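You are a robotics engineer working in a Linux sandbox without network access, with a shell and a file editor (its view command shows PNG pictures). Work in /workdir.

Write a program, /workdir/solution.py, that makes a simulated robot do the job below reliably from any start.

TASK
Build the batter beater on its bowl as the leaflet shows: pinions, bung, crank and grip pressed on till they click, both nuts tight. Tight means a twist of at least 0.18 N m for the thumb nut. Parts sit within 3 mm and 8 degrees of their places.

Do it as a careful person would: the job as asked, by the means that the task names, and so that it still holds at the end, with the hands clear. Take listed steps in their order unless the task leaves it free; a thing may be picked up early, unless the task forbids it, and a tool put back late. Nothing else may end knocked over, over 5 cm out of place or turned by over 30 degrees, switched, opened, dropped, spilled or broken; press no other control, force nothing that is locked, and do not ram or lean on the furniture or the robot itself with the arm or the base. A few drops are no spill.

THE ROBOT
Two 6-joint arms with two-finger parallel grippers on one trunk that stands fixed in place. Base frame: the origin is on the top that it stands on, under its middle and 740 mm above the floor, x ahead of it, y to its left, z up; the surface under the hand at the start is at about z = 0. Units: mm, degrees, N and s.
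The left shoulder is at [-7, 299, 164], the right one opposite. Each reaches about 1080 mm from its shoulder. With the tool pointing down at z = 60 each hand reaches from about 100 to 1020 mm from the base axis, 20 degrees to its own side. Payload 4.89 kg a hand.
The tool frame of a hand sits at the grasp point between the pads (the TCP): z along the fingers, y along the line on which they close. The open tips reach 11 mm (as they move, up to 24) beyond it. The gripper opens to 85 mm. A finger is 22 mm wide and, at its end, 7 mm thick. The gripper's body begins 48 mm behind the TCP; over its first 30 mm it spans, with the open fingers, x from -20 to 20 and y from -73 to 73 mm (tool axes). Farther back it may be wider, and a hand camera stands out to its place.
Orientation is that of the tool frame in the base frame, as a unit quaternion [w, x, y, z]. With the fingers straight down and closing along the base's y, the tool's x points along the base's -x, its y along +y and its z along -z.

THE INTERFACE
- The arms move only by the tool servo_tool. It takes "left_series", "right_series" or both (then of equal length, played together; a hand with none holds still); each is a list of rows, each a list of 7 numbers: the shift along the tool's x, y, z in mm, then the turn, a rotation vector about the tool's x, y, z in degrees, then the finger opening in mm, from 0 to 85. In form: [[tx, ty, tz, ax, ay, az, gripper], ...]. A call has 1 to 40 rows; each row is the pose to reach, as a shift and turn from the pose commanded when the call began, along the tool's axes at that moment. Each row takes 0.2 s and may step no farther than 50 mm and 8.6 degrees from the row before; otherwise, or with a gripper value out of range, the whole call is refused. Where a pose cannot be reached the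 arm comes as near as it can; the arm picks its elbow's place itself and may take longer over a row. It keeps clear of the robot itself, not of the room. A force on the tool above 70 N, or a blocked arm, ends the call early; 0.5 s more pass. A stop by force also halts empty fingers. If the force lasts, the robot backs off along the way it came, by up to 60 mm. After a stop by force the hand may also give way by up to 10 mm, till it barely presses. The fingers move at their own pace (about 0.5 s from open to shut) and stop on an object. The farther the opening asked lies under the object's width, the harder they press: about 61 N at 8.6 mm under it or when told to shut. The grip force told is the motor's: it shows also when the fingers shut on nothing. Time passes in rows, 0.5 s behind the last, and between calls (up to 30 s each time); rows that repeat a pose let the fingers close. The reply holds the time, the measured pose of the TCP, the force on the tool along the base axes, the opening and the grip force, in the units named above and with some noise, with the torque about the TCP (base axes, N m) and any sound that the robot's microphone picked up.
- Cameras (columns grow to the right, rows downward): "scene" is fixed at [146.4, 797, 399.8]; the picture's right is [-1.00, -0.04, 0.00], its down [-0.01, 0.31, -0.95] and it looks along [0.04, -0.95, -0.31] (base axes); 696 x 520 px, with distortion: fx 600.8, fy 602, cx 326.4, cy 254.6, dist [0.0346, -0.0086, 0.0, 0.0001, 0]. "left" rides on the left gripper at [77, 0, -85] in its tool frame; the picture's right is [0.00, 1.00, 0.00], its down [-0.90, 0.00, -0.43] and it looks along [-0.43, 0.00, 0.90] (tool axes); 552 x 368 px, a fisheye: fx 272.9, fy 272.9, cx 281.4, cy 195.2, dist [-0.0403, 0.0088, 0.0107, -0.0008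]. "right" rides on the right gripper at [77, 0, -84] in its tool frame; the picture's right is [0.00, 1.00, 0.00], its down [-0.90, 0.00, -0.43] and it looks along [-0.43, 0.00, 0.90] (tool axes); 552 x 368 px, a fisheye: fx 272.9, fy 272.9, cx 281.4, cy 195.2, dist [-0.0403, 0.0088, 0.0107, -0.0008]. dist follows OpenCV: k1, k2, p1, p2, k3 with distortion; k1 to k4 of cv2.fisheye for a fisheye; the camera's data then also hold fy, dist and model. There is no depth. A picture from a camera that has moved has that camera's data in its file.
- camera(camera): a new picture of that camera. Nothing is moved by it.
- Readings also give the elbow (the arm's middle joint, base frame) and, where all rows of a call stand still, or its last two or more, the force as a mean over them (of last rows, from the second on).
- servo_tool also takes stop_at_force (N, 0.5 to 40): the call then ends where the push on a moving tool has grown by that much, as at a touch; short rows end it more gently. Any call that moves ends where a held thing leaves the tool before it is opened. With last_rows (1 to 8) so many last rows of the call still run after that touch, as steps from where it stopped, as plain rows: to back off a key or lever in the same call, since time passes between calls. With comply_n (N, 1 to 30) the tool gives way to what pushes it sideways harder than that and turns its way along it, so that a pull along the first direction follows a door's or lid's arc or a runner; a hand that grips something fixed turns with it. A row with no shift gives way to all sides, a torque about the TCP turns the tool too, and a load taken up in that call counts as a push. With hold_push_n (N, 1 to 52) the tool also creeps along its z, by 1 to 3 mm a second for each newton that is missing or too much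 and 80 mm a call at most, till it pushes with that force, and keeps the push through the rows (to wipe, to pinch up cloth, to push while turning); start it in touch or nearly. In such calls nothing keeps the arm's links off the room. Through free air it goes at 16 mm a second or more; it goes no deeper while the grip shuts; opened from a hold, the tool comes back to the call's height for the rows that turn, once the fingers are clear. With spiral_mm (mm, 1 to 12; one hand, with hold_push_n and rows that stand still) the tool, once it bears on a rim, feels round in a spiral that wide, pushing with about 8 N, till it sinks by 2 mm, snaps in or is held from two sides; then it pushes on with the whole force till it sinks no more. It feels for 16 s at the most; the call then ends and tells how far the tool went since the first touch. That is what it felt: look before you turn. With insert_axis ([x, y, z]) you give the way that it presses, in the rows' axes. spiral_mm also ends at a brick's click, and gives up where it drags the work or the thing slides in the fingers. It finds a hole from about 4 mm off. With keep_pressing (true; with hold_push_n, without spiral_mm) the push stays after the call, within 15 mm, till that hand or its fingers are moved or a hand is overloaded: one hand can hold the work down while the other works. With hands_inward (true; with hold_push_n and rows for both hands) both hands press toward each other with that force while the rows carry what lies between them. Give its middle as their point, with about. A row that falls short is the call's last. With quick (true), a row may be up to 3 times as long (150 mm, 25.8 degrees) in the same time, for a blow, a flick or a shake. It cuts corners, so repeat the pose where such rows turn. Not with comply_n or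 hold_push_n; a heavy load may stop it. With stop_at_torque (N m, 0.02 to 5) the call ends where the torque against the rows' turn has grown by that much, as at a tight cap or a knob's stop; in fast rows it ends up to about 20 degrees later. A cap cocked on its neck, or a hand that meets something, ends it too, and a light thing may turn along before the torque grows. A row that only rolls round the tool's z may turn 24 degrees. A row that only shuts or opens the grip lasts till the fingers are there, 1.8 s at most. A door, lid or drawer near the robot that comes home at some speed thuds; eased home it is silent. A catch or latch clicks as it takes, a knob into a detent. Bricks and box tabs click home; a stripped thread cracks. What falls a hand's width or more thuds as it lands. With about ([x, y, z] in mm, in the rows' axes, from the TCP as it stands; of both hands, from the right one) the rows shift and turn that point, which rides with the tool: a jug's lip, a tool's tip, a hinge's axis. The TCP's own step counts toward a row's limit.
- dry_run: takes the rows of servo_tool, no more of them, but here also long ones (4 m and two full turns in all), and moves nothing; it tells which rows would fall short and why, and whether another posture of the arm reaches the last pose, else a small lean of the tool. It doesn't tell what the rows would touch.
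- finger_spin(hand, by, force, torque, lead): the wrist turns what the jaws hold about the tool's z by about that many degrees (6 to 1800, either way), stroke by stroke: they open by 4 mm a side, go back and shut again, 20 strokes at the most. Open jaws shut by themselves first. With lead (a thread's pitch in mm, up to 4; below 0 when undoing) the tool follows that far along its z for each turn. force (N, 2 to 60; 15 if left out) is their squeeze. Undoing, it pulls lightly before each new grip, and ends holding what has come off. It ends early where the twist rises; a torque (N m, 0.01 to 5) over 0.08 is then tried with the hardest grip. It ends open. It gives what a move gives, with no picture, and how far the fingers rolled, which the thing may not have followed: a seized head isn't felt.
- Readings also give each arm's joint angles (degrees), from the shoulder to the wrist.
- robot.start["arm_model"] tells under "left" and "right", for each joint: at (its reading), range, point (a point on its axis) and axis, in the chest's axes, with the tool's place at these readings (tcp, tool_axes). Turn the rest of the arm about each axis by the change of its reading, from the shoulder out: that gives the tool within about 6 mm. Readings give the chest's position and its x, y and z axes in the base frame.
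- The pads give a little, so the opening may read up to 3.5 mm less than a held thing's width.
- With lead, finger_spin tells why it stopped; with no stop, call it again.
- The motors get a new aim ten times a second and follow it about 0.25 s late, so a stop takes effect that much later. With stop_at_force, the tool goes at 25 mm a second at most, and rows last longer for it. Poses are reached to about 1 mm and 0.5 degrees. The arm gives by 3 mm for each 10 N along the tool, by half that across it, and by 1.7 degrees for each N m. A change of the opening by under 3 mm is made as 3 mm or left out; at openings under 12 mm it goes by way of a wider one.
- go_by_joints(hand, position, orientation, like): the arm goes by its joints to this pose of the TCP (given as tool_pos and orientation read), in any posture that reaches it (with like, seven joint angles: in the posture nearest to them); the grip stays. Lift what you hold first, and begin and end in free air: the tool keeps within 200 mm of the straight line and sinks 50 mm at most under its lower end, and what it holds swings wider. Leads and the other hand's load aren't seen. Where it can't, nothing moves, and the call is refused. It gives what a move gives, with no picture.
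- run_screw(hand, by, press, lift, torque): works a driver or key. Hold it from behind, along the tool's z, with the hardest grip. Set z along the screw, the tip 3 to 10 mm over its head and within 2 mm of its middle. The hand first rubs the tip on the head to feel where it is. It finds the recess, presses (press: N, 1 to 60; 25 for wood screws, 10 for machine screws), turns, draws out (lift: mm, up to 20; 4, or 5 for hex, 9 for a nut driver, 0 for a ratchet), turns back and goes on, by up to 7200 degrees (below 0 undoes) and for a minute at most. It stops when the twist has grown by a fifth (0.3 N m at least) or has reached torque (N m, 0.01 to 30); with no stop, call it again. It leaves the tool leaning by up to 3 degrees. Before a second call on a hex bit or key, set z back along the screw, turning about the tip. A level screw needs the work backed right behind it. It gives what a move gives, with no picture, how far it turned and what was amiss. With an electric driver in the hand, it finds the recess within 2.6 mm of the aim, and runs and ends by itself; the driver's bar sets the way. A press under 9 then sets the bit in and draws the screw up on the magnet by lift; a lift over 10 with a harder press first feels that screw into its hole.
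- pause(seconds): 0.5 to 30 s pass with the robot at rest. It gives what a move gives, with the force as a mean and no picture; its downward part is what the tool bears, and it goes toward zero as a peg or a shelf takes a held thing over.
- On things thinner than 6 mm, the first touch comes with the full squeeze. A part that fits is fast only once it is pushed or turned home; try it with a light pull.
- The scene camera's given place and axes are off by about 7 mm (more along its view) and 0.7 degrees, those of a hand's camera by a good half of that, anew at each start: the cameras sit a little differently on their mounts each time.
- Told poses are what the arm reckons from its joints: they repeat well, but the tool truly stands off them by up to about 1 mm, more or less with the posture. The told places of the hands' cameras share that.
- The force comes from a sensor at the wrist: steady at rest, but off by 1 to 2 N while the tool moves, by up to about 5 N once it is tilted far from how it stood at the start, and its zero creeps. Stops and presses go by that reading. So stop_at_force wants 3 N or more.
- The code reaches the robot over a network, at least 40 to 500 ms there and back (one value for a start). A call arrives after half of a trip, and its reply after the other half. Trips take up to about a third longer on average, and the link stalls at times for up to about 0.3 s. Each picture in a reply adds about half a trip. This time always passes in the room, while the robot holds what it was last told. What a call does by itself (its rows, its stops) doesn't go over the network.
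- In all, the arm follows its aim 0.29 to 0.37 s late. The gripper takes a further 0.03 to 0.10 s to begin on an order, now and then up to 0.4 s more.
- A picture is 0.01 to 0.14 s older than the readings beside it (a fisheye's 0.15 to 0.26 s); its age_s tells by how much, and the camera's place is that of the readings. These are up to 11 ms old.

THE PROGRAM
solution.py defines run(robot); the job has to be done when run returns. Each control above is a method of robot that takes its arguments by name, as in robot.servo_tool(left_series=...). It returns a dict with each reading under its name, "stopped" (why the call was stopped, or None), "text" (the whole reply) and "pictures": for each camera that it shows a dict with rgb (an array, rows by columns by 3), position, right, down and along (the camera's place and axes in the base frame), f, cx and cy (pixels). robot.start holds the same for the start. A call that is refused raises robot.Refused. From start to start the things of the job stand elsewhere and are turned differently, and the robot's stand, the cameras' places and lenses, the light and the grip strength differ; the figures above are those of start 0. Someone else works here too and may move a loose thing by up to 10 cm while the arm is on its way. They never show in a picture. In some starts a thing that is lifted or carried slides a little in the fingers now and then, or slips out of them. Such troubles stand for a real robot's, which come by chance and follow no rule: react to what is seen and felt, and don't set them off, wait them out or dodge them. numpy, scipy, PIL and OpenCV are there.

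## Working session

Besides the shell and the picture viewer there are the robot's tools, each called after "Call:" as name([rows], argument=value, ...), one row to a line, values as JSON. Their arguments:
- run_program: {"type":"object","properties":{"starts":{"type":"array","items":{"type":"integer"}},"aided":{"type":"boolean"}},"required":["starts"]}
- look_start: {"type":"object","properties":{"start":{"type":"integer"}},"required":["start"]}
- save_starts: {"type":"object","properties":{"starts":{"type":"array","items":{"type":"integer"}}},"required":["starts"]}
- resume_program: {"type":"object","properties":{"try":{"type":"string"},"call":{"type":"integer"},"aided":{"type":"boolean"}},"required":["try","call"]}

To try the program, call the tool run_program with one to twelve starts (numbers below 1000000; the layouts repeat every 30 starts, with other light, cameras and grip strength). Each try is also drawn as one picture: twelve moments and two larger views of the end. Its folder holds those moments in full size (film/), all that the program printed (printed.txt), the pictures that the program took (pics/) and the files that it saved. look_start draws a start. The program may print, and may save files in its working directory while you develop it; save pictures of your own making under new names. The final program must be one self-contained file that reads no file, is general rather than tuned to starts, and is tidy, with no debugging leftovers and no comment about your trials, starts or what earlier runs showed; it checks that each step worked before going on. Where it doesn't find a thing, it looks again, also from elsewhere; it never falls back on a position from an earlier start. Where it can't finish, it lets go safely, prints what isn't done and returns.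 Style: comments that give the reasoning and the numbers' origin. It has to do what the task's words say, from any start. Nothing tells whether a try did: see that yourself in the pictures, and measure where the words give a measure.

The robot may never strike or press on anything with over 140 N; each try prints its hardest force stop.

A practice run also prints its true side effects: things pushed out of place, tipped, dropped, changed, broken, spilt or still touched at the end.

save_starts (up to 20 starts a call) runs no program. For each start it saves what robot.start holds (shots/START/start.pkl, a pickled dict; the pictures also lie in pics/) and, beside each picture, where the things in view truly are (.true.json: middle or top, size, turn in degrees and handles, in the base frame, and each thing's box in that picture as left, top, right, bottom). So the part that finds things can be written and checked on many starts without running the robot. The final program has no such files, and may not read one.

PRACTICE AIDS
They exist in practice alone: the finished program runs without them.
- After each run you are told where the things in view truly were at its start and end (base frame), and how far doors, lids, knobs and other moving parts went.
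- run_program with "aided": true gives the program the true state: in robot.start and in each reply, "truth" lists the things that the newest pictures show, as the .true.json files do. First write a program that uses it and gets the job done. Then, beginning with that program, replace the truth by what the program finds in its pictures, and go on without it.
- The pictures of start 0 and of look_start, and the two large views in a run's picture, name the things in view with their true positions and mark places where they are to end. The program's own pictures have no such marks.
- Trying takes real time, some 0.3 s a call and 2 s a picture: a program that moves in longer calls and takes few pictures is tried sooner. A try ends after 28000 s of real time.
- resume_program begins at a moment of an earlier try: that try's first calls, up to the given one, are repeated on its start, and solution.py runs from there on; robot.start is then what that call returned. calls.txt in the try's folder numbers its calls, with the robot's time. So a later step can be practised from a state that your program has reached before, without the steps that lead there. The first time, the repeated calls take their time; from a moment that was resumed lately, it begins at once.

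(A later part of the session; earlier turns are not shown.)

Call:
run_program(starts=[119,120,121,122,123,124,125,126,127,128,129,130])

```text
start 119: the program ran to its end; ended at 1113 s after 576 calls; force stops 0; side effects: none; picture: runs/076_start119/film.png
truly, at the start (base frame, mm): whisking bowl middle [151.0, -30.0, 44.0], turned -95.0 degrees; wire whisk head middle [193.0, 227.0, 64.0], turned -91.0 degrees; wire whisk head middle [192.0, 137.0, 64.0], turned -91.0 degrees; gear deck middle [52.0, 184.0, 39.0], turned -91.0 degrees; bridge post middle [121.0, -164.0, 24.0], turned -90.0 degrees; beater bush middle [5.0, -230.0, 17.0], turned -90.0 degrees; bridge post middle [121.0, -230.0, 24.0], turned -90.0 degrees; gear washer middle [121.0, -296.0, 15.0], turned -90.0 degrees; drive gear middle [188.0, -168.0, 38.0], turned -90.0 degrees; gear bridge middle [262.0, 182.0, 15.0], turned -1.0 degrees; small pinion middle [63.0, -164.0, 15.0], turned -90.0 degrees; thumb nut middle [5.0, -296.0, 17.0], turned -90.0 degrees; small pinion middle [63.0, -230.0, 15.0], turned -90.0 degrees; thumb nut middle [63.0, -296.0, 17.0], turned -90.0 degrees; beater crank middle [258.0, -204.0, 22.0], turned -90.0 degrees; crank grip middle [185.0, -238.0, 27.0], turned -90.0 degrees
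truly, at the end (base frame, mm): whisking bowl middle [167.0, -31.0, 44.0], turned -95.0 degrees; wire whisk head middle [169.0, 3.0, 59.0], turned -95.0 degrees; gear deck middle [167.0, -31.0, 109.0], turned -91.0 degrees; beater bush middle [168.0, 3.0, 95.0], turned -2.0 degrees; bridge post middle [121.0, -30.0, 106.0], turned 178.0 degrees; bridge post middle [213.0, -32.0, 106.0], turned 176.0 degrees; drive gear middle [167.0, -31.0, 130.0], turned -88.0 degrees; gear bridge middle [167.0, -31.0, 124.0], turned -91.0 degrees; small pinion middle [168.0, 3.0, 107.0], turned -96.0 degrees; thumb nut middle [213.0, -31.0, 136.0], turned -128.0 degrees; small pinion middle [166.0, -65.0, 107.0], turned -58.0 degrees; thumb nut middle [121.0, -30.0, 136.0], turned -114.0 degrees; beater crank middle [167.0, -56.0, 157.0], turned -90.0 degrees; crank grip middle [167.0, -80.0, 171.0], turned -91.0 degrees; filler bung middle [127.0, -63.0, 96.0], turned -91.0 degrees; parts board middle [130.0, -230.0, 5.0], turned -90.0 degrees
Trying again: the pinion slipped out.
The batter beater is built.

start 120: the program ran to its end; ended at 1206 s after 523 calls; force stops 0; side effects: none; picture: runs/076_start120/film.png
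truly, at the start (base frame, mm): whisking bowl middle [153.0, -13.0, 44.0], turned -88.0 degrees; wire whisk head middle [192.0, 245.0, 64.0], turned -90.0 degrees; wire whisk head middle [192.0, 155.0, 64.0], turned -90.0 degrees; gear deck middle [52.0, 200.0, 39.0], turned -90.0 degrees; beater bush middle [5.0, -164.0, 17.0], turned -90.0 degrees; bridge post middle [121.0, -164.0, 24.0], turned -90.0 degrees; beater bush middle [5.0, -230.0, 17.0], turned -90.0 degrees; bridge post middle [121.0, -230.0, 24.0], turned -90.0 degrees; gear washer middle [121.0, -296.0, 15.0], turned -90.0 degrees; drive gear middle [188.0, -168.0, 38.0], turned -90.0 degrees; gear bridge middle [262.0, 200.0, 15.0], turned 0.0 degrees; small pinion middle [63.0, -164.0, 15.0], turned -90.0 degrees; thumb nut middle [5.0, -296.0, 17.0], turned -90.0 degrees; small pinion middle [63.0, -230.0, 15.0], turned -90.0 degrees; thumb nut middle [63.0, -296.0, 17.0], turned -90.0 degrees; beater crank middle [258.0, -204.0, 22.0], turned -90.0 degrees
truly, at the end (base frame, mm): whisking bowl middle [171.0, -12.0, 44.0], turned -88.0 degrees; wire whisk head middle [169.0, 23.0, 59.0], turned -87.0 degrees; gear deck middle [171.0, -11.0, 109.0], turned -85.0 degrees; drive gear middle [171.0, -12.0, 130.0], turned -84.0 degrees; gear bridge middle [171.0, -11.0, 124.0], turned -84.0 degrees; small pinion middle [168.0, 23.0, 107.0], turned -89.0 degrees; thumb nut middle [217.0, -7.0, 136.0], turned -104.0 degrees; small pinion middle [174.0, -45.0, 107.0], turned -87.0 degrees; thumb nut middle [126.0, -15.0, 136.0], turned -103.0 degrees; beater crank middle [174.0, -36.0, 157.0], turned -84.0 degrees; crank grip middle [177.0, -61.0, 170.0], turned -86.0 degrees; filler bung middle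 [135.0, -48.0, 96.0], turned -84.0 degrees; parts board middle [130.0, -230.0, 5.0], turned -90.0 degrees; parts board middle [130.0, 190.0, 11.0], turned -90.0 degrees; batter beater leaflet middle [464.0, -251.0, 133.0], turned -107.0 degrees
The batter beater is built.

start 121: the program ran to its end; ended at 1046 s after 510 calls; force stops 0; side effects: none; picture: runs/076_start121/film.png
truly, at the start (base frame, mm): whisking bowl middle [174.0, -27.0, 44.0], turned -88.0 degrees; wire whisk head middle [190.0, 265.0, 64.0], turned -88.0 degrees; wire whisk head middle [193.0, 175.0, 64.0], turned -88.0 degrees; gear deck middle [52.0, 216.0, 39.0], turned -88.0 degrees; beater bush middle [5.0, -164.0, 17.0], turned -90.0 degrees; bridge post middle [121.0, -164.0, 24.0], turned -90.0 degrees; beater bush middle [5.0, -230.0, 17.0], turned -90.0 degrees; bridge post middle [121.0, -230.0, 24.0], turned -90.0 degrees; gear washer middle [121.0, -296.0, 15.0], turned -90.0 degrees; drive gear middle [188.0, -168.0, 38.0], turned -90.0 degrees; gear bridge middle [262.0, 222.0, 15.0], turned 2.0 degrees; small pinion middle [63.0, -164.0, 15.0], turned -90.0 degrees; thumb nut middle [5.0, -296.0, 17.0], turned -90.0 degrees; small pinion middle [63.0, -230.0, 15.0], turned -90.0 degrees; thumb nut middle [63.0, -296.0, 17.0], turned -90.0 degrees; beater crank middle [258.0, -204.0, 22.0], turned -90.0 degrees
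truly, at the end (base frame, mm): whisking bowl middle [179.0, -29.0, 44.0], turned -91.0 degrees; wire whisk head middle [178.0, 5.0, 59.0], turned -89.0 degrees; gear deck middle [179.0, -29.0, 109.0], turned -88.0 degrees; beater bush middle [178.0, 5.0, 95.0], turned 1.0 degrees; bridge post middle [133.0, -31.0, 106.0], turned -177.0 degrees; bridge post middle [224.0, -27.0, 106.0], turned -178.0 degrees; drive gear middle [179.0, -29.0, 130.0], turned -86.0 degrees; gear bridge middle [178.0, -29.0, 124.0], turned -88.0 degrees; small pinion middle [178.0, 5.0, 107.0], turned -94.0 degrees; thumb nut middle [133.0, -30.0, 136.0], turned -106.0 degrees; small pinion middle [179.0, -63.0, 107.0], turned -93.0 degrees; thumb nut middle [225.0, -27.0, 136.0], turned -108.0 degrees; beater crank middle [180.0, -54.0, 157.0], turned -86.0 degrees; crank grip middle [182.0, -78.0, 170.0], turned -90.0 degrees; filler bung middle [140.0, -63.0, 96.0], turned -87.0 degrees; parts board middle [130.0, -230.0, 5.0], turned -90.0 degrees
Trying again: the washer was not between the fingers.
The batter beater is built.

start 122: the program ran to its end; ended at 992 s after 558 calls; force stops 0; side effects: none; picture: runs/076_start122/film.png
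truly, at the start (base frame, mm): whisking bowl middle [153.0, -21.0, 44.0], turned -86.0 degrees; wire whisk head middle [195.0, 256.0, 64.0], turned -92.0 degrees; wire whisk head middle [192.0, 166.0, 64.0], turned -92.0 degrees; gear deck middle [53.0, 215.0, 39.0], turned -92.0 degrees; beater bush middle [4.0, -162.0, 17.0], turned -91.0 degrees; bridge post middle [120.0, -164.0, 24.0], turned -91.0 degrees; beater bush middle [3.0, -228.0, 17.0], turned -91.0 degrees; bridge post middle [119.0, -230.0, 24.0], turned -91.0 degrees; gear washer middle [118.0, -296.0, 15.0], turned -91.0 degrees; drive gear middle [187.0, -169.0, 38.0], turned -91.0 degrees; gear bridge middle [263.0, 210.0, 15.0], turned -2.0 degrees; small pinion middle [62.0, -163.0, 15.0], turned -91.0 degrees; thumb nut middle [2.0, -294.0, 17.0], turned -91.0 degrees; small pinion middle [61.0, -229.0, 15.0], turned -91.0 degrees; thumb nut middle [60.0, -295.0, 17.0], turned -91.0 degrees; beater crank middle [257.0, -207.0, 22.0], turned -91.0 degrees
truly, at the end (base frame, mm): whisking bowl middle [171.0, -18.0, 44.0], turned -85.0 degrees; wire whisk head middle [167.0, 16.0, 59.0], turned -87.0 degrees; gear deck middle [171.0, -18.0, 109.0], turned -82.0 degrees; drive gear middle [171.0, -18.0, 130.0], turned -83.0 degrees; gear bridge middle [171.0, -18.0, 124.0], turned -82.0 degrees; small pinion middle [166.0, 16.0, 107.0], turned -83.0 degrees; thumb nut middle [216.0, -11.0, 136.0], turned -105.0 degrees; small pinion middle [175.0, -51.0, 107.0], turned -81.0 degrees; thumb nut middle [125.0, -24.0, 136.0], turned -109.0 degrees; beater crank middle [175.0, -43.0, 157.0], turned -81.0 degrees; crank grip middle [178.0, -67.0, 170.0], turned -83.0 degrees; filler bung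 middle [136.0, -56.0, 96.0], turned -83.0 degrees; parts board middle [128.0, -230.0, 5.0], turned -91.0 degrees; parts board middle [131.0, 203.0, 11.0], turned -92.0 degrees; batter beater leaflet middle [443.0, -290.0, 133.0], turned -96.0 degrees
Trying again: the fingers met something on their way down.
The batter beater is built.

start 123: the program ran to its end; ended at 1083 s after 519 calls; force stops 0; side effects: none; picture: runs/076_start123/film.png
truly, at the start (base frame, mm): whisking bowl middle [162.0, -17.0, 44.0], turned -108.0 degrees; wire whisk head middle [196.0, 257.0, 64.0], turned -93.0 degrees; wire whisk head middle [192.0, 167.0, 64.0], turned -93.0 degrees; gear deck middle [54.0, 218.0, 39.0], turned -93.0 degrees; beater bush middle [5.0, -164.0, 17.0], turned -90.0 degrees; bridge post middle [121.0, -164.0, 24.0], turned -90.0 degrees; beater bush middle [5.0, -230.0, 17.0], turned -90.0 degrees; bridge post middle [121.0, -230.0, 24.0], turned -90.0 degrees; gear washer middle [121.0, -296.0, 15.0], turned -90.0 degrees; drive gear middle [188.0, -168.0, 38.0], turned -90.0 degrees; gear bridge middle [264.0, 208.0, 15.0], turned -3.0 degrees; small pinion middle [63.0, -164.0, 15.0], turned -90.0 degrees; thumb nut middle [5.0, -296.0, 17.0], turned -90.0 degrees; small pinion middle [63.0, -230.0, 15.0], turned -90.0 degrees; thumb nut middle [63.0, -296.0, 17.0], turned -90.0 degrees; beater crank middle [258.0, -204.0, 22.0], turned -90.0 degrees
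truly, at the end (base frame, mm): whisking bowl middle [168.0, -18.0, 44.0], turned -114.0 degrees; wire whisk head middle [181.0, 13.0, 59.0], turned -117.0 degrees; gear deck middle [168.0, -17.0, 109.0], turned -113.0 degrees; drive gear middle [167.0, -18.0, 130.0], turned -113.0 degrees; gear bridge middle [168.0, -18.0, 124.0], turned -113.0 degrees; small pinion middle [181.0, 14.0, 107.0], turned -115.0 degrees; thumb nut middle [210.0, -36.0, 136.0], turned -136.0 degrees; small pinion middle [155.0, -48.0, 107.0], turned -113.0 degrees; thumb nut middle [125.0, 1.0, 136.0], turned -136.0 degrees; beater crank middle [158.0, -41.0, 157.0], turned -111.0 degrees; crank grip middle [149.0, -64.0, 170.0], turned -114.0 degrees; filler bung middle [118.0, -32.0, 96.0], turned -112.0 degrees; parts board middle [130.0, -230.0, 5.0], turned -90.0 degrees; batter beater leaflet middle [454.0, -250.0, 133.0], turned -104.0 degrees; parts board middle [131.0, 205.0, 11.0], turned -93.0 degrees
The batter beater is built.

start 124: the program ran to its end; ended at 1153 s after 516 calls; force stops 0; side effects: none; picture: runs/076_start124/film.png
truly, at the start (base frame, mm): whisking bowl middle [133.0, 44.0, 44.0], turned -93.0 degrees; wire whisk head middle [192.0, 295.0, 64.0], turned -90.0 degrees; wire whisk head middle [192.0, 205.0, 64.0], turned -90.0 degrees; gear deck middle [52.0, 250.0, 39.0], turned -90.0 degrees; beater bush middle [5.0, -114.0, 17.0], turned -90.0 degrees; bridge post middle [121.0, -114.0, 24.0], turned -90.0 degrees; beater bush middle [5.0, -180.0, 17.0], turned -90.0 degrees; bridge post middle [121.0, -180.0, 24.0], turned -90.0 degrees; gear washer middle [121.0, -246.0, 15.0], turned -90.0 degrees; drive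 gear middle [188.0, -118.0, 38.0], turned -90.0 degrees; gear bridge middle [262.0, 250.0, 15.0], turned 0.0 degrees; small pinion middle [63.0, -114.0, 15.0], turned -90.0 degrees; thumb nut middle [5.0, -246.0, 17.0], turned -90.0 degrees; small pinion middle [63.0, -180.0, 15.0], turned -90.0 degrees; thumb nut middle [63.0, -246.0, 17.0], turned -90.0 degrees; beater crank middle [258.0, -154.0, 22.0], turned -90.0 degrees
truly, at the end (base frame, mm): whisking bowl middle [172.0, 43.0, 44.0], turned -99.0 degrees; wire whisk head middle [177.0, 77.0, 59.0], turned -99.0 degrees; gear deck middle [172.0, 44.0, 109.0], turned -98.0 degrees; beater bush middle [177.0, 78.0, 95.0], turned -100.0 degrees; bridge post middle [127.0, 50.0, 106.0], turned 172.0 degrees; drive gear middle [172.0, 44.0, 130.0], turned -100.0 degrees; gear bridge middle [173.0, 44.0, 124.0], turned -98.0 degrees; small pinion middle [167.0, 10.0, 107.0], turned -98.0 degrees; thumb nut middle [218.0, 37.0, 136.0], turned -120.0 degrees; small pinion middle [177.0, 77.0, 107.0], turned -98.0 degrees; thumb nut middle [127.0, 51.0, 136.0], turned -117.0 degrees; beater crank middle [168.0, 20.0, 157.0], turned -99.0 degrees; crank grip middle [164.0, -4.0, 171.0], turned -115.0 degrees; filler bung middle [128.0, 17.0, 96.0], turned -107.0 degrees; parts board middle [130.0, -180.0, 5.0], turned -90.0 degrees; parts board middle [130.0, 239.0, 11.0], turned -90.0 degrees
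Trying again: the bung was not between the fingers.
The batter beater is built.

start 125: the program ran to its end; ended at 1183 s after 589 calls; force stops 0; side effects: none; picture: runs/076_start125/film.png
truly, at the start (base frame, mm): whisking bowl middle [179.0, 1.0, 44.0], turned -97.0 degrees; wire whisk head middle [194.0, 262.0, 64.0], turned -89.0 degrees; wire whisk head middle [195.0, 172.0, 64.0], turned -89.0 degrees; gear deck middle [54.0, 215.0, 39.0], turned -89.0 degrees; beater bush middle [5.0, -164.0, 17.0], turned -90.0 degrees; bridge post middle [121.0, -164.0, 24.0], turned -90.0 degrees; beater bush middle [5.0, -230.0, 17.0], turned -90.0 degrees; bridge post middle [121.0, -230.0, 24.0], turned -90.0 degrees; gear washer middle [121.0, -296.0, 15.0], turned -90.0 degrees; drive gear middle [188.0, -168.0, 38.0], turned -90.0 degrees; gear bridge middle [264.0, 218.0, 15.0], turned 1.0 degrees; small pinion middle [63.0, -164.0, 15.0], turned -90.0 degrees; thumb nut middle [5.0, -296.0, 17.0], turned -90.0 degrees; small pinion middle [63.0, -230.0, 15.0], turned -90.0 degrees; thumb nut middle [63.0, -296.0, 17.0], turned -90.0 degrees; beater crank middle [258.0, -204.0, 22.0], turned -90.0 degrees
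truly, at the end (base frame, mm): whisking bowl middle [182.0, 1.0, 44.0], turned -99.0 degrees; wire whisk head middle [187.0, 35.0, 59.0], turned -94.0 degrees; gear deck middle [182.0, 2.0, 109.0], turned -97.0 degrees; drive gear middle [182.0, 1.0, 130.0], turned -95.0 degrees; gear bridge middle [182.0, 2.0, 124.0], turned -97.0 degrees; small pinion middle [186.0, 35.0, 107.0], turned -101.0 degrees; thumb nut middle [228.0, -3.0, 136.0], turned -117.0 degrees; small pinion middle [178.0, -32.0, 107.0], turned -97.0 degrees; thumb nut middle [137.0, 7.0, 136.0], turned -119.0 degrees; beater crank middle [181.0, -24.0, 157.0], turned -94.0 degrees; crank grip middle [179.0, -48.0, 170.0], turned -97.0 degrees; filler bung middle [139.0, -26.0, 96.0], turned -97.0 degrees; parts board middle [130.0, -230.0, 5.0], turned -90.0 degrees; parts board middle [133.0, 206.0, 11.0], turned -89.0 degrees; batter beater leaflet middle [424.0, -324.0, 133.0], turned -92.0 degrees
Trying again: the whisk slipped out.
Trying again: the crank slipped out.
The batter beater is built.

start 126: the program ran to its end; ended at 1089 s after 502 calls; force stops 0; side effects: none; picture: runs/076_start126/film.png
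truly, at the start (base frame, mm): whisking bowl middle [173.0, -4.0, 44.0], turned -91.0 degrees; wire whisk head middle [192.0, 245.0, 64.0], turned -90.0 degrees; wire whisk head middle [192.0, 155.0, 64.0], turned -90.0 degrees; gear deck middle [52.0, 200.0, 39.0], turned -90.0 degrees; beater bush middle [5.0, -164.0, 17.0], turned -90.0 degrees; bridge post middle [121.0, -164.0, 24.0], turned -90.0 degrees; beater bush middle [5.0, -230.0, 17.0], turned -90.0 degrees; bridge post middle [121.0, -230.0, 24.0], turned -90.0 degrees; gear washer middle [121.0, -296.0, 15.0], turned -90.0 degrees; drive gear middle [188.0, -168.0, 38.0], turned -90.0 degrees; gear bridge middle [262.0, 200.0, 15.0], turned 0.0 degrees; small pinion middle [63.0, -164.0, 15.0], turned -90.0 degrees; thumb nut middle [5.0, -296.0, 17.0], turned -90.0 degrees; small pinion middle [63.0, -230.0, 15.0], turned -90.0 degrees; thumb nut middle [63.0, -296.0, 17.0], turned -90.0 degrees; beater crank middle [258.0, -204.0, 22.0], turned -90.0 degrees
truly, at the end (base frame, mm): whisking bowl middle [177.0, -7.0, 44.0], turned -93.0 degrees; wire whisk head middle [178.0, 27.0, 59.0], turned -93.0 degrees; gear deck middle [177.0, -6.0, 109.0], turned -92.0 degrees; beater bush middle [178.0, 28.0, 95.0], turned -1.0 degrees; bridge post middle [131.0, -5.0, 106.0], turned 179.0 degrees; bridge post middle [222.0, -7.0, 106.0], turned 178.0 degrees; drive gear middle [177.0, -7.0, 130.0], turned -91.0 degrees; gear bridge middle [177.0, -6.0, 124.0], turned -92.0 degrees; small pinion middle [178.0, 28.0, 107.0], turned -94.0 degrees; thumb nut middle [223.0, -7.0, 136.0], turned -114.0 degrees; small pinion middle [176.0, -40.0, 107.0], turned -93.0 degrees; thumb nut middle [131.0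, -5.0, 136.0], turned -112.0 degrees; beater crank middle [177.0, -32.0, 157.0], turned -89.0 degrees; crank grip middle [177.0, -57.0, 170.0], turned -92.0 degrees; filler bung middle [136.0, -38.0, 96.0], turned -92.0 degrees; parts board middle [130.0, -230.0, 5.0], turned -90.0 degrees
The batter beater is built.

start 127: the program ran to its end; ended at 1029 s after 517 calls; force stops 0; side effects: none; picture: runs/076_start127/film.png
truly, at the start (base frame, mm): whisking bowl middle [168.0, -28.0, 44.0], turned -90.0 degrees; wire whisk head middle [192.0, 245.0, 64.0], turned -90.0 degrees; wire whisk head middle [192.0, 155.0, 64.0], turned -90.0 degrees; gear deck middle [52.0, 200.0, 39.0], turned -90.0 degrees; beater bush middle [5.0, -164.0, 17.0], turned -90.0 degrees; bridge post middle [121.0, -164.0, 24.0], turned -90.0 degrees; beater bush middle [5.0, -230.0, 17.0], turned -90.0 degrees; bridge post middle [121.0, -230.0, 24.0], turned -90.0 degrees; gear washer middle [121.0, -296.0, 15.0], turned -90.0 degrees; drive gear middle [188.0, -168.0, 38.0], turned -90.0 degrees; gear bridge middle [262.0, 200.0, 15.0], turned 0.0 degrees; small pinion middle [63.0, -164.0, 15.0], turned -90.0 degrees; thumb nut middle [5.0, -296.0, 17.0], turned -90.0 degrees; small pinion middle [63.0, -230.0, 15.0], turned -90.0 degrees; thumb nut middle [63.0, -296.0, 17.0], turned -90.0 degrees; beater crank middle [258.0, -204.0, 22.0], turned -90.0 degrees
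truly, at the end (base frame, mm): whisking bowl middle [171.0, -29.0, 44.0], turned -95.0 degrees; wire whisk head middle [173.0, 5.0, 59.0], turned -93.0 degrees; gear deck middle [171.0, -29.0, 109.0], turned -89.0 degrees; drive gear middle [171.0, -29.0, 130.0], turned -88.0 degrees; gear bridge middle [171.0, -28.0, 124.0], turned -89.0 degrees; small pinion middle [171.0, 5.0, 107.0], turned -90.0 degrees; thumb nut middle [217.0, -28.0, 136.0], turned -110.0 degrees; small pinion middle [171.0, -63.0, 107.0], turned -90.0 degrees; thumb nut middle [125.0, -29.0, 136.0], turned -109.0 degrees; beater crank middle [172.0, -53.0, 157.0], turned -89.0 degrees; crank grip middle [172.0, -77.0, 171.0], turned -90.0 degrees; filler bung middle [132.0, -62.0, 96.0], turned -90.0 degrees; parts board middle [130.0, -230.0, 5.0], turned -90.0 degrees; parts board middle [130.0, 190.0, 11.0], turned -90.0 degrees; batter beater leaflet middle [467.0, -302.0, 133.0], turned -92.0 degrees
Trying again: the pinion was not between the fingers.
The batter beater is built.

start 128: the program ran to its end; ended at 1046 s after 531 calls; force stops 0; side effects: none; picture: runs/076_start128/film.png
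truly, at the start (base frame, mm): whisking bowl middle [144.0, -17.0, 44.0], turned -87.0 degrees; wire whisk head middle [192.0, 245.0, 64.0], turned -90.0 degrees; wire whisk head middle [192.0, 155.0, 64.0], turned -90.0 degrees; gear deck middle [52.0, 200.0, 39.0], turned -90.0 degrees; beater bush middle [5.0, -164.0, 17.0], turned -90.0 degrees; bridge post middle [121.0, -164.0, 24.0], turned -90.0 degrees; beater bush middle [5.0, -230.0, 17.0], turned -90.0 degrees; bridge post middle [121.0, -230.0, 24.0], turned -90.0 degrees; gear washer middle [121.0, -296.0, 15.0], turned -90.0 degrees; drive gear middle [188.0, -168.0, 38.0], turned -90.0 degrees; gear bridge middle [262.0, 200.0, 15.0], turned 0.0 degrees; small pinion middle [63.0, -164.0, 15.0], turned -90.0 degrees; thumb nut middle [5.0, -296.0, 17.0], turned -90.0 degrees; small pinion middle [63.0, -230.0, 15.0], turned -90.0 degrees; thumb nut middle [63.0, -296.0, 17.0], turned -90.0 degrees; beater crank middle [258.0, -204.0, 22.0], turned -90.0 degrees
truly, at the end (base frame, mm): whisking bowl middle [172.0, -23.0, 44.0], turned -85.0 degrees; wire whisk head middle [175.0, -57.0, 59.0], turned -84.0 degrees; wire whisk head middle [168.0, 10.0, 59.0], turned -84.0 degrees; gear deck middle [172.0, -23.0, 109.0], turned -82.0 degrees; beater bush middle [167.0, 11.0, 95.0], turned 7.0 degrees; bridge post middle [126.0, -29.0, 106.0], turned -172.0 degrees; bridge post middle [217.0, -17.0, 106.0], turned -172.0 degrees; gear washer middle [172.0, -23.0, 98.0], turned -117.0 degrees; drive gear middle [172.0, -24.0, 130.0], turned -83.0 degrees; gear bridge middle [172.0, -23.0, 124.0], turned -82.0 degrees; small pinion middle [167.0, 11.0, 107.0], turned -82.0 degrees; thumb nut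 middle [217.0, -16.0, 136.0], turned -103.0 degrees; small pinion middle [176.0, -57.0, 107.0], turned -81.0 degrees; thumb nut middle [126.0, -29.0, 136.0], turned -104.0 degrees; beater crank middle [175.0, -49.0, 157.0], turned -82.0 degrees; crank grip middle [179.0, -73.0, 170.0], turned -81.0 degrees
The batter beater is built.

start 129: the program ran to its end; ended at 982 s after 519 calls; force stops 0; side effects: none; picture: runs/076_start129/film.png
truly, at the start (base frame, mm): whisking bowl middle [162.0, -9.0, 44.0], turned -93.0 degrees; wire whisk head middle [192.0, 245.0, 64.0], turned -90.0 degrees; wire whisk head middle [192.0, 155.0, 64.0], turned -90.0 degrees; gear deck middle [52.0, 200.0, 39.0], turned -90.0 degrees; beater bush middle [5.0, -164.0, 17.0], turned -90.0 degrees; bridge post middle [121.0, -164.0, 24.0], turned -90.0 degrees; beater bush middle [5.0, -230.0, 17.0], turned -90.0 degrees; bridge post middle [121.0, -230.0, 24.0], turned -90.0 degrees; gear washer middle [121.0, -296.0, 15.0], turned -90.0 degrees; drive gear middle [188.0, -168.0, 38.0], turned -90.0 degrees; gear bridge middle [262.0, 200.0, 15.0], turned 0.0 degrees; small pinion middle [63.0, -164.0, 15.0], turned -90.0 degrees; thumb nut middle [5.0, -296.0, 17.0], turned -90.0 degrees; small pinion middle [63.0, -230.0, 15.0], turned -90.0 degrees; thumb nut middle [63.0, -296.0, 17.0], turned -90.0 degrees; beater crank middle [258.0, -204.0, 22.0], turned -90.0 degrees
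truly, at the end (base frame, mm): whisking bowl middle [167.0, -10.0, 44.0], turned -95.0 degrees; wire whisk head middle [169.0, 24.0, 59.0], turned -97.0 degrees; gear deck middle [167.0, -10.0, 109.0], turned -93.0 degrees; drive gear middle [167.0, -10.0, 130.0], turned -90.0 degrees; gear bridge middle [167.0, -9.0, 124.0], turned -93.0 degrees; small pinion middle [165.0, -44.0, 107.0], turned -94.0 degrees; thumb nut middle [213.0, -12.0, 136.0], turned -114.0 degrees; small pinion middle [169.0, 24.0, 107.0], turned -99.0 degrees; thumb nut middle [121.0, -7.0, 136.0], turned -114.0 degrees; beater crank middle [165.0, -34.0, 157.0], turned -93.0 degrees; crank grip middle [164.0, -59.0, 171.0], turned -93.0 degrees; filler bung middle [125.0, -40.0, 96.0], turned -94.0 degrees; parts board middle [130.0, -230.0, 5.0], turned -90.0 degrees; parts board middle [130.0, 190.0, 11.0], turned -90.0 degrees; batter beater leaflet middle [433.0, -323.0, 133.0], turned -83.0 degrees
The batter beater is built.

start 130: the program ran to its end; ended at 979 s after 513 calls; force stops 0; side effects: none; picture: runs/076_start130/film.png
truly, at the start (base frame, mm): whisking bowl middle [167.0, -33.0, 44.0], turned -89.0 degrees; wire whisk head middle [194.0, 231.0, 64.0], turned -91.0 degrees; wire whisk head middle [193.0, 141.0, 64.0], turned -91.0 degrees; gear deck middle [53.0, 188.0, 39.0], turned -91.0 degrees; beater bush middle [5.0, -164.0, 17.0], turned -90.0 degrees; bridge post middle [121.0, -164.0, 24.0], turned -90.0 degrees; beater bush middle [5.0, -230.0, 17.0], turned -90.0 degrees; bridge post middle [121.0, -230.0, 24.0], turned -90.0 degrees; gear washer middle [121.0, -296.0, 15.0], turned -90.0 degrees; drive gear middle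 [188.0, -168.0, 38.0], turned -90.0 degrees; gear bridge middle [263.0, 186.0, 15.0], turned -1.0 degrees; small pinion middle [63.0, -164.0, 15.0], turned -90.0 degrees; thumb nut middle [5.0, -296.0, 17.0], turned -90.0 degrees; small pinion middle [63.0, -230.0, 15.0], turned -90.0 degrees; beater crank middle [258.0, -204.0, 22.0], turned -90.0 degrees; crank grip middle [185.0, -238.0, 27.0], turned -90.0 degrees
truly, at the end (base frame, mm): whisking bowl middle [172.0, -33.0, 44.0], turned -91.0 degrees; wire whisk head middle [171.0, 1.0, 59.0], turned -91.0 degrees; gear deck middle [172.0, -33.0, 109.0], turned -86.0 degrees; bridge post middle [126.0, -36.0, 106.0], turned -176.0 degrees; drive gear middle [172.0, -33.0, 130.0], turned -83.0 degrees; gear bridge middle [172.0, -33.0, 124.0], turned -86.0 degrees; small pinion middle [170.0, 2.0, 107.0], turned -91.0 degrees; thumb nut middle [126.0, -36.0, 136.0], turned -112.0 degrees; small pinion middle [175.0, -66.0, 107.0], turned -90.0 degrees; thumb nut middle [218.0, -30.0, 136.0], turned -109.0 degrees; beater crank middle [174.0, -58.0, 157.0], turned -85.0 degrees; crank grip middle [176.0, -82.0, 170.0], turned -86.0 degrees; filler bung middle [135.0, -68.0, 96.0], turned -86.0 degrees; parts board middle [130.0, -230.0, 5.0], turned -90.0 degrees; parts board middle [131.0, 177.0, 11.0], turned -91.0 degrees; batter beater leaflet middle [464.0, -265.0, 133.0], turned -101.0 degrees
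The batter beater is built.
```

```bash
cd /workdir && cmp solution.py runs/076_start130/solution.py && echo "same as run 076" && python -m py_compile solution.py && echo compiles; grep -nE "_log|open\(|truth|_Spy|pickle|imwrite|imread" solution.py; grep -nE "^(import|from) " solution.py; for s in $(seq 119 130); do echo "$s: $(tr '\n' ' ' < runs/076_start$s/printed.txt)"; done
python - <<'E'
import glob, cv2, numpy as np
ims=[]
for s in range(119,131):
    f=max(glob.glob(f'/workdir/runs/076_start{s}/pics/*_left.png'), key=lambda f:int(f.split('/')[-1].split('_')[0]))
    im=cv2.resize(cv2.imread(f)[20:260,160:400],(400,400),interpolation=cv2.INTER_CUBIC)
    im=(255*(im/255)**0.75).astype(np.uint8)
    cv2.putText(im,str(s),(5,25),0,0.8,(0,255,255),2); ims.append(im)
cv2.imwrite('/tmp/ends076.png',np.vstack([np.hstack(ims[i:i+4]) for i in (0,4,8)]))
E
```

```text
same as run 076
compiles
7:import contextlib
8:import itertools
9:import math
10:from dataclasses import dataclass, field, replace
12:import cv2
13:import numpy as np
14:from scipy import fft
15:from scipy.spatial.transform import Rotation
119: Trying again: the pinion slipped out. The batter beater is built. 
120: The batter beater is built. 
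121: Trying again: the washer was not between the fingers. The batter beater is built. 
122: Trying again: the fingers met something on their way down. The batter beater is built. 
123: The batter beater is built. 
124: Trying again: the bung was not between the fingers. The batter beater is built. 
125: Trying again: the whisk slipped out. Trying again: the crank slipped out. The batter beater is built. 
126: The batter beater is built. 
127: Trying again: the pinion was not between the fingers. The batter beater is built. 
128: The batter beater is built. 
129: The batter beater is built. 
130: The batter beater is built. 
```

View /tmp/ends076.png

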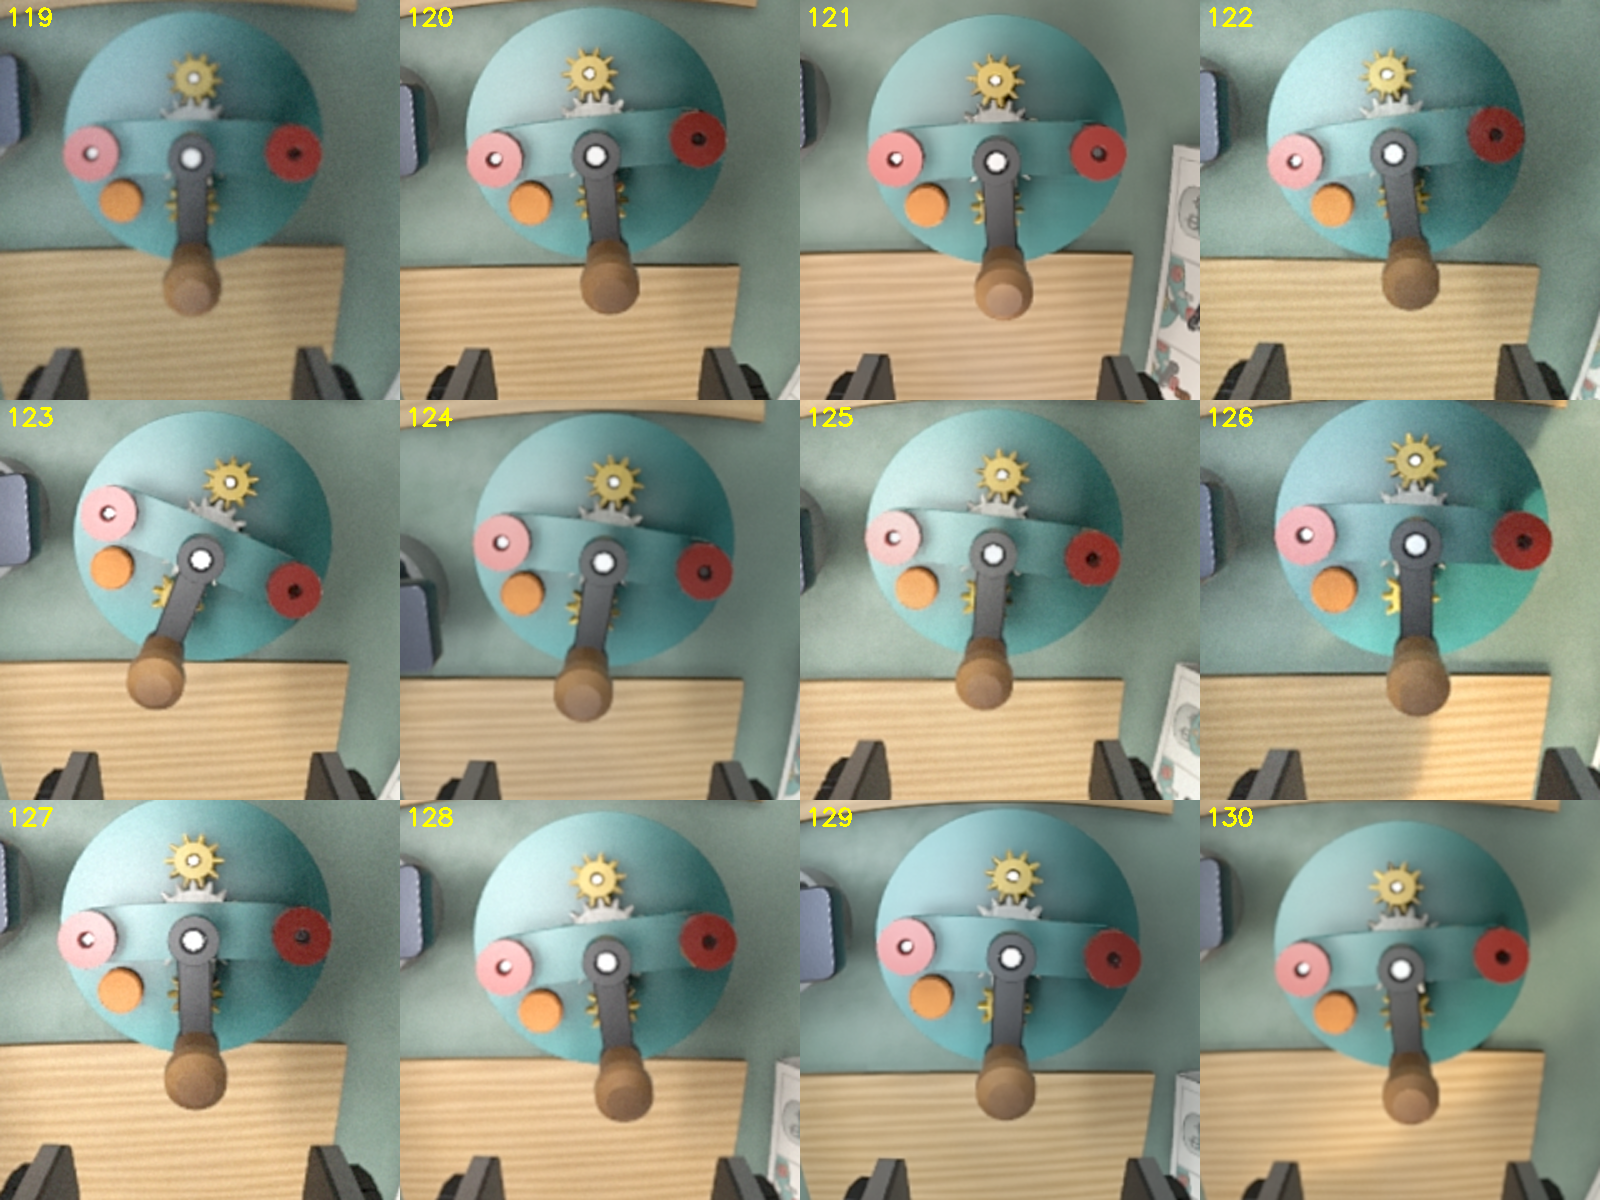

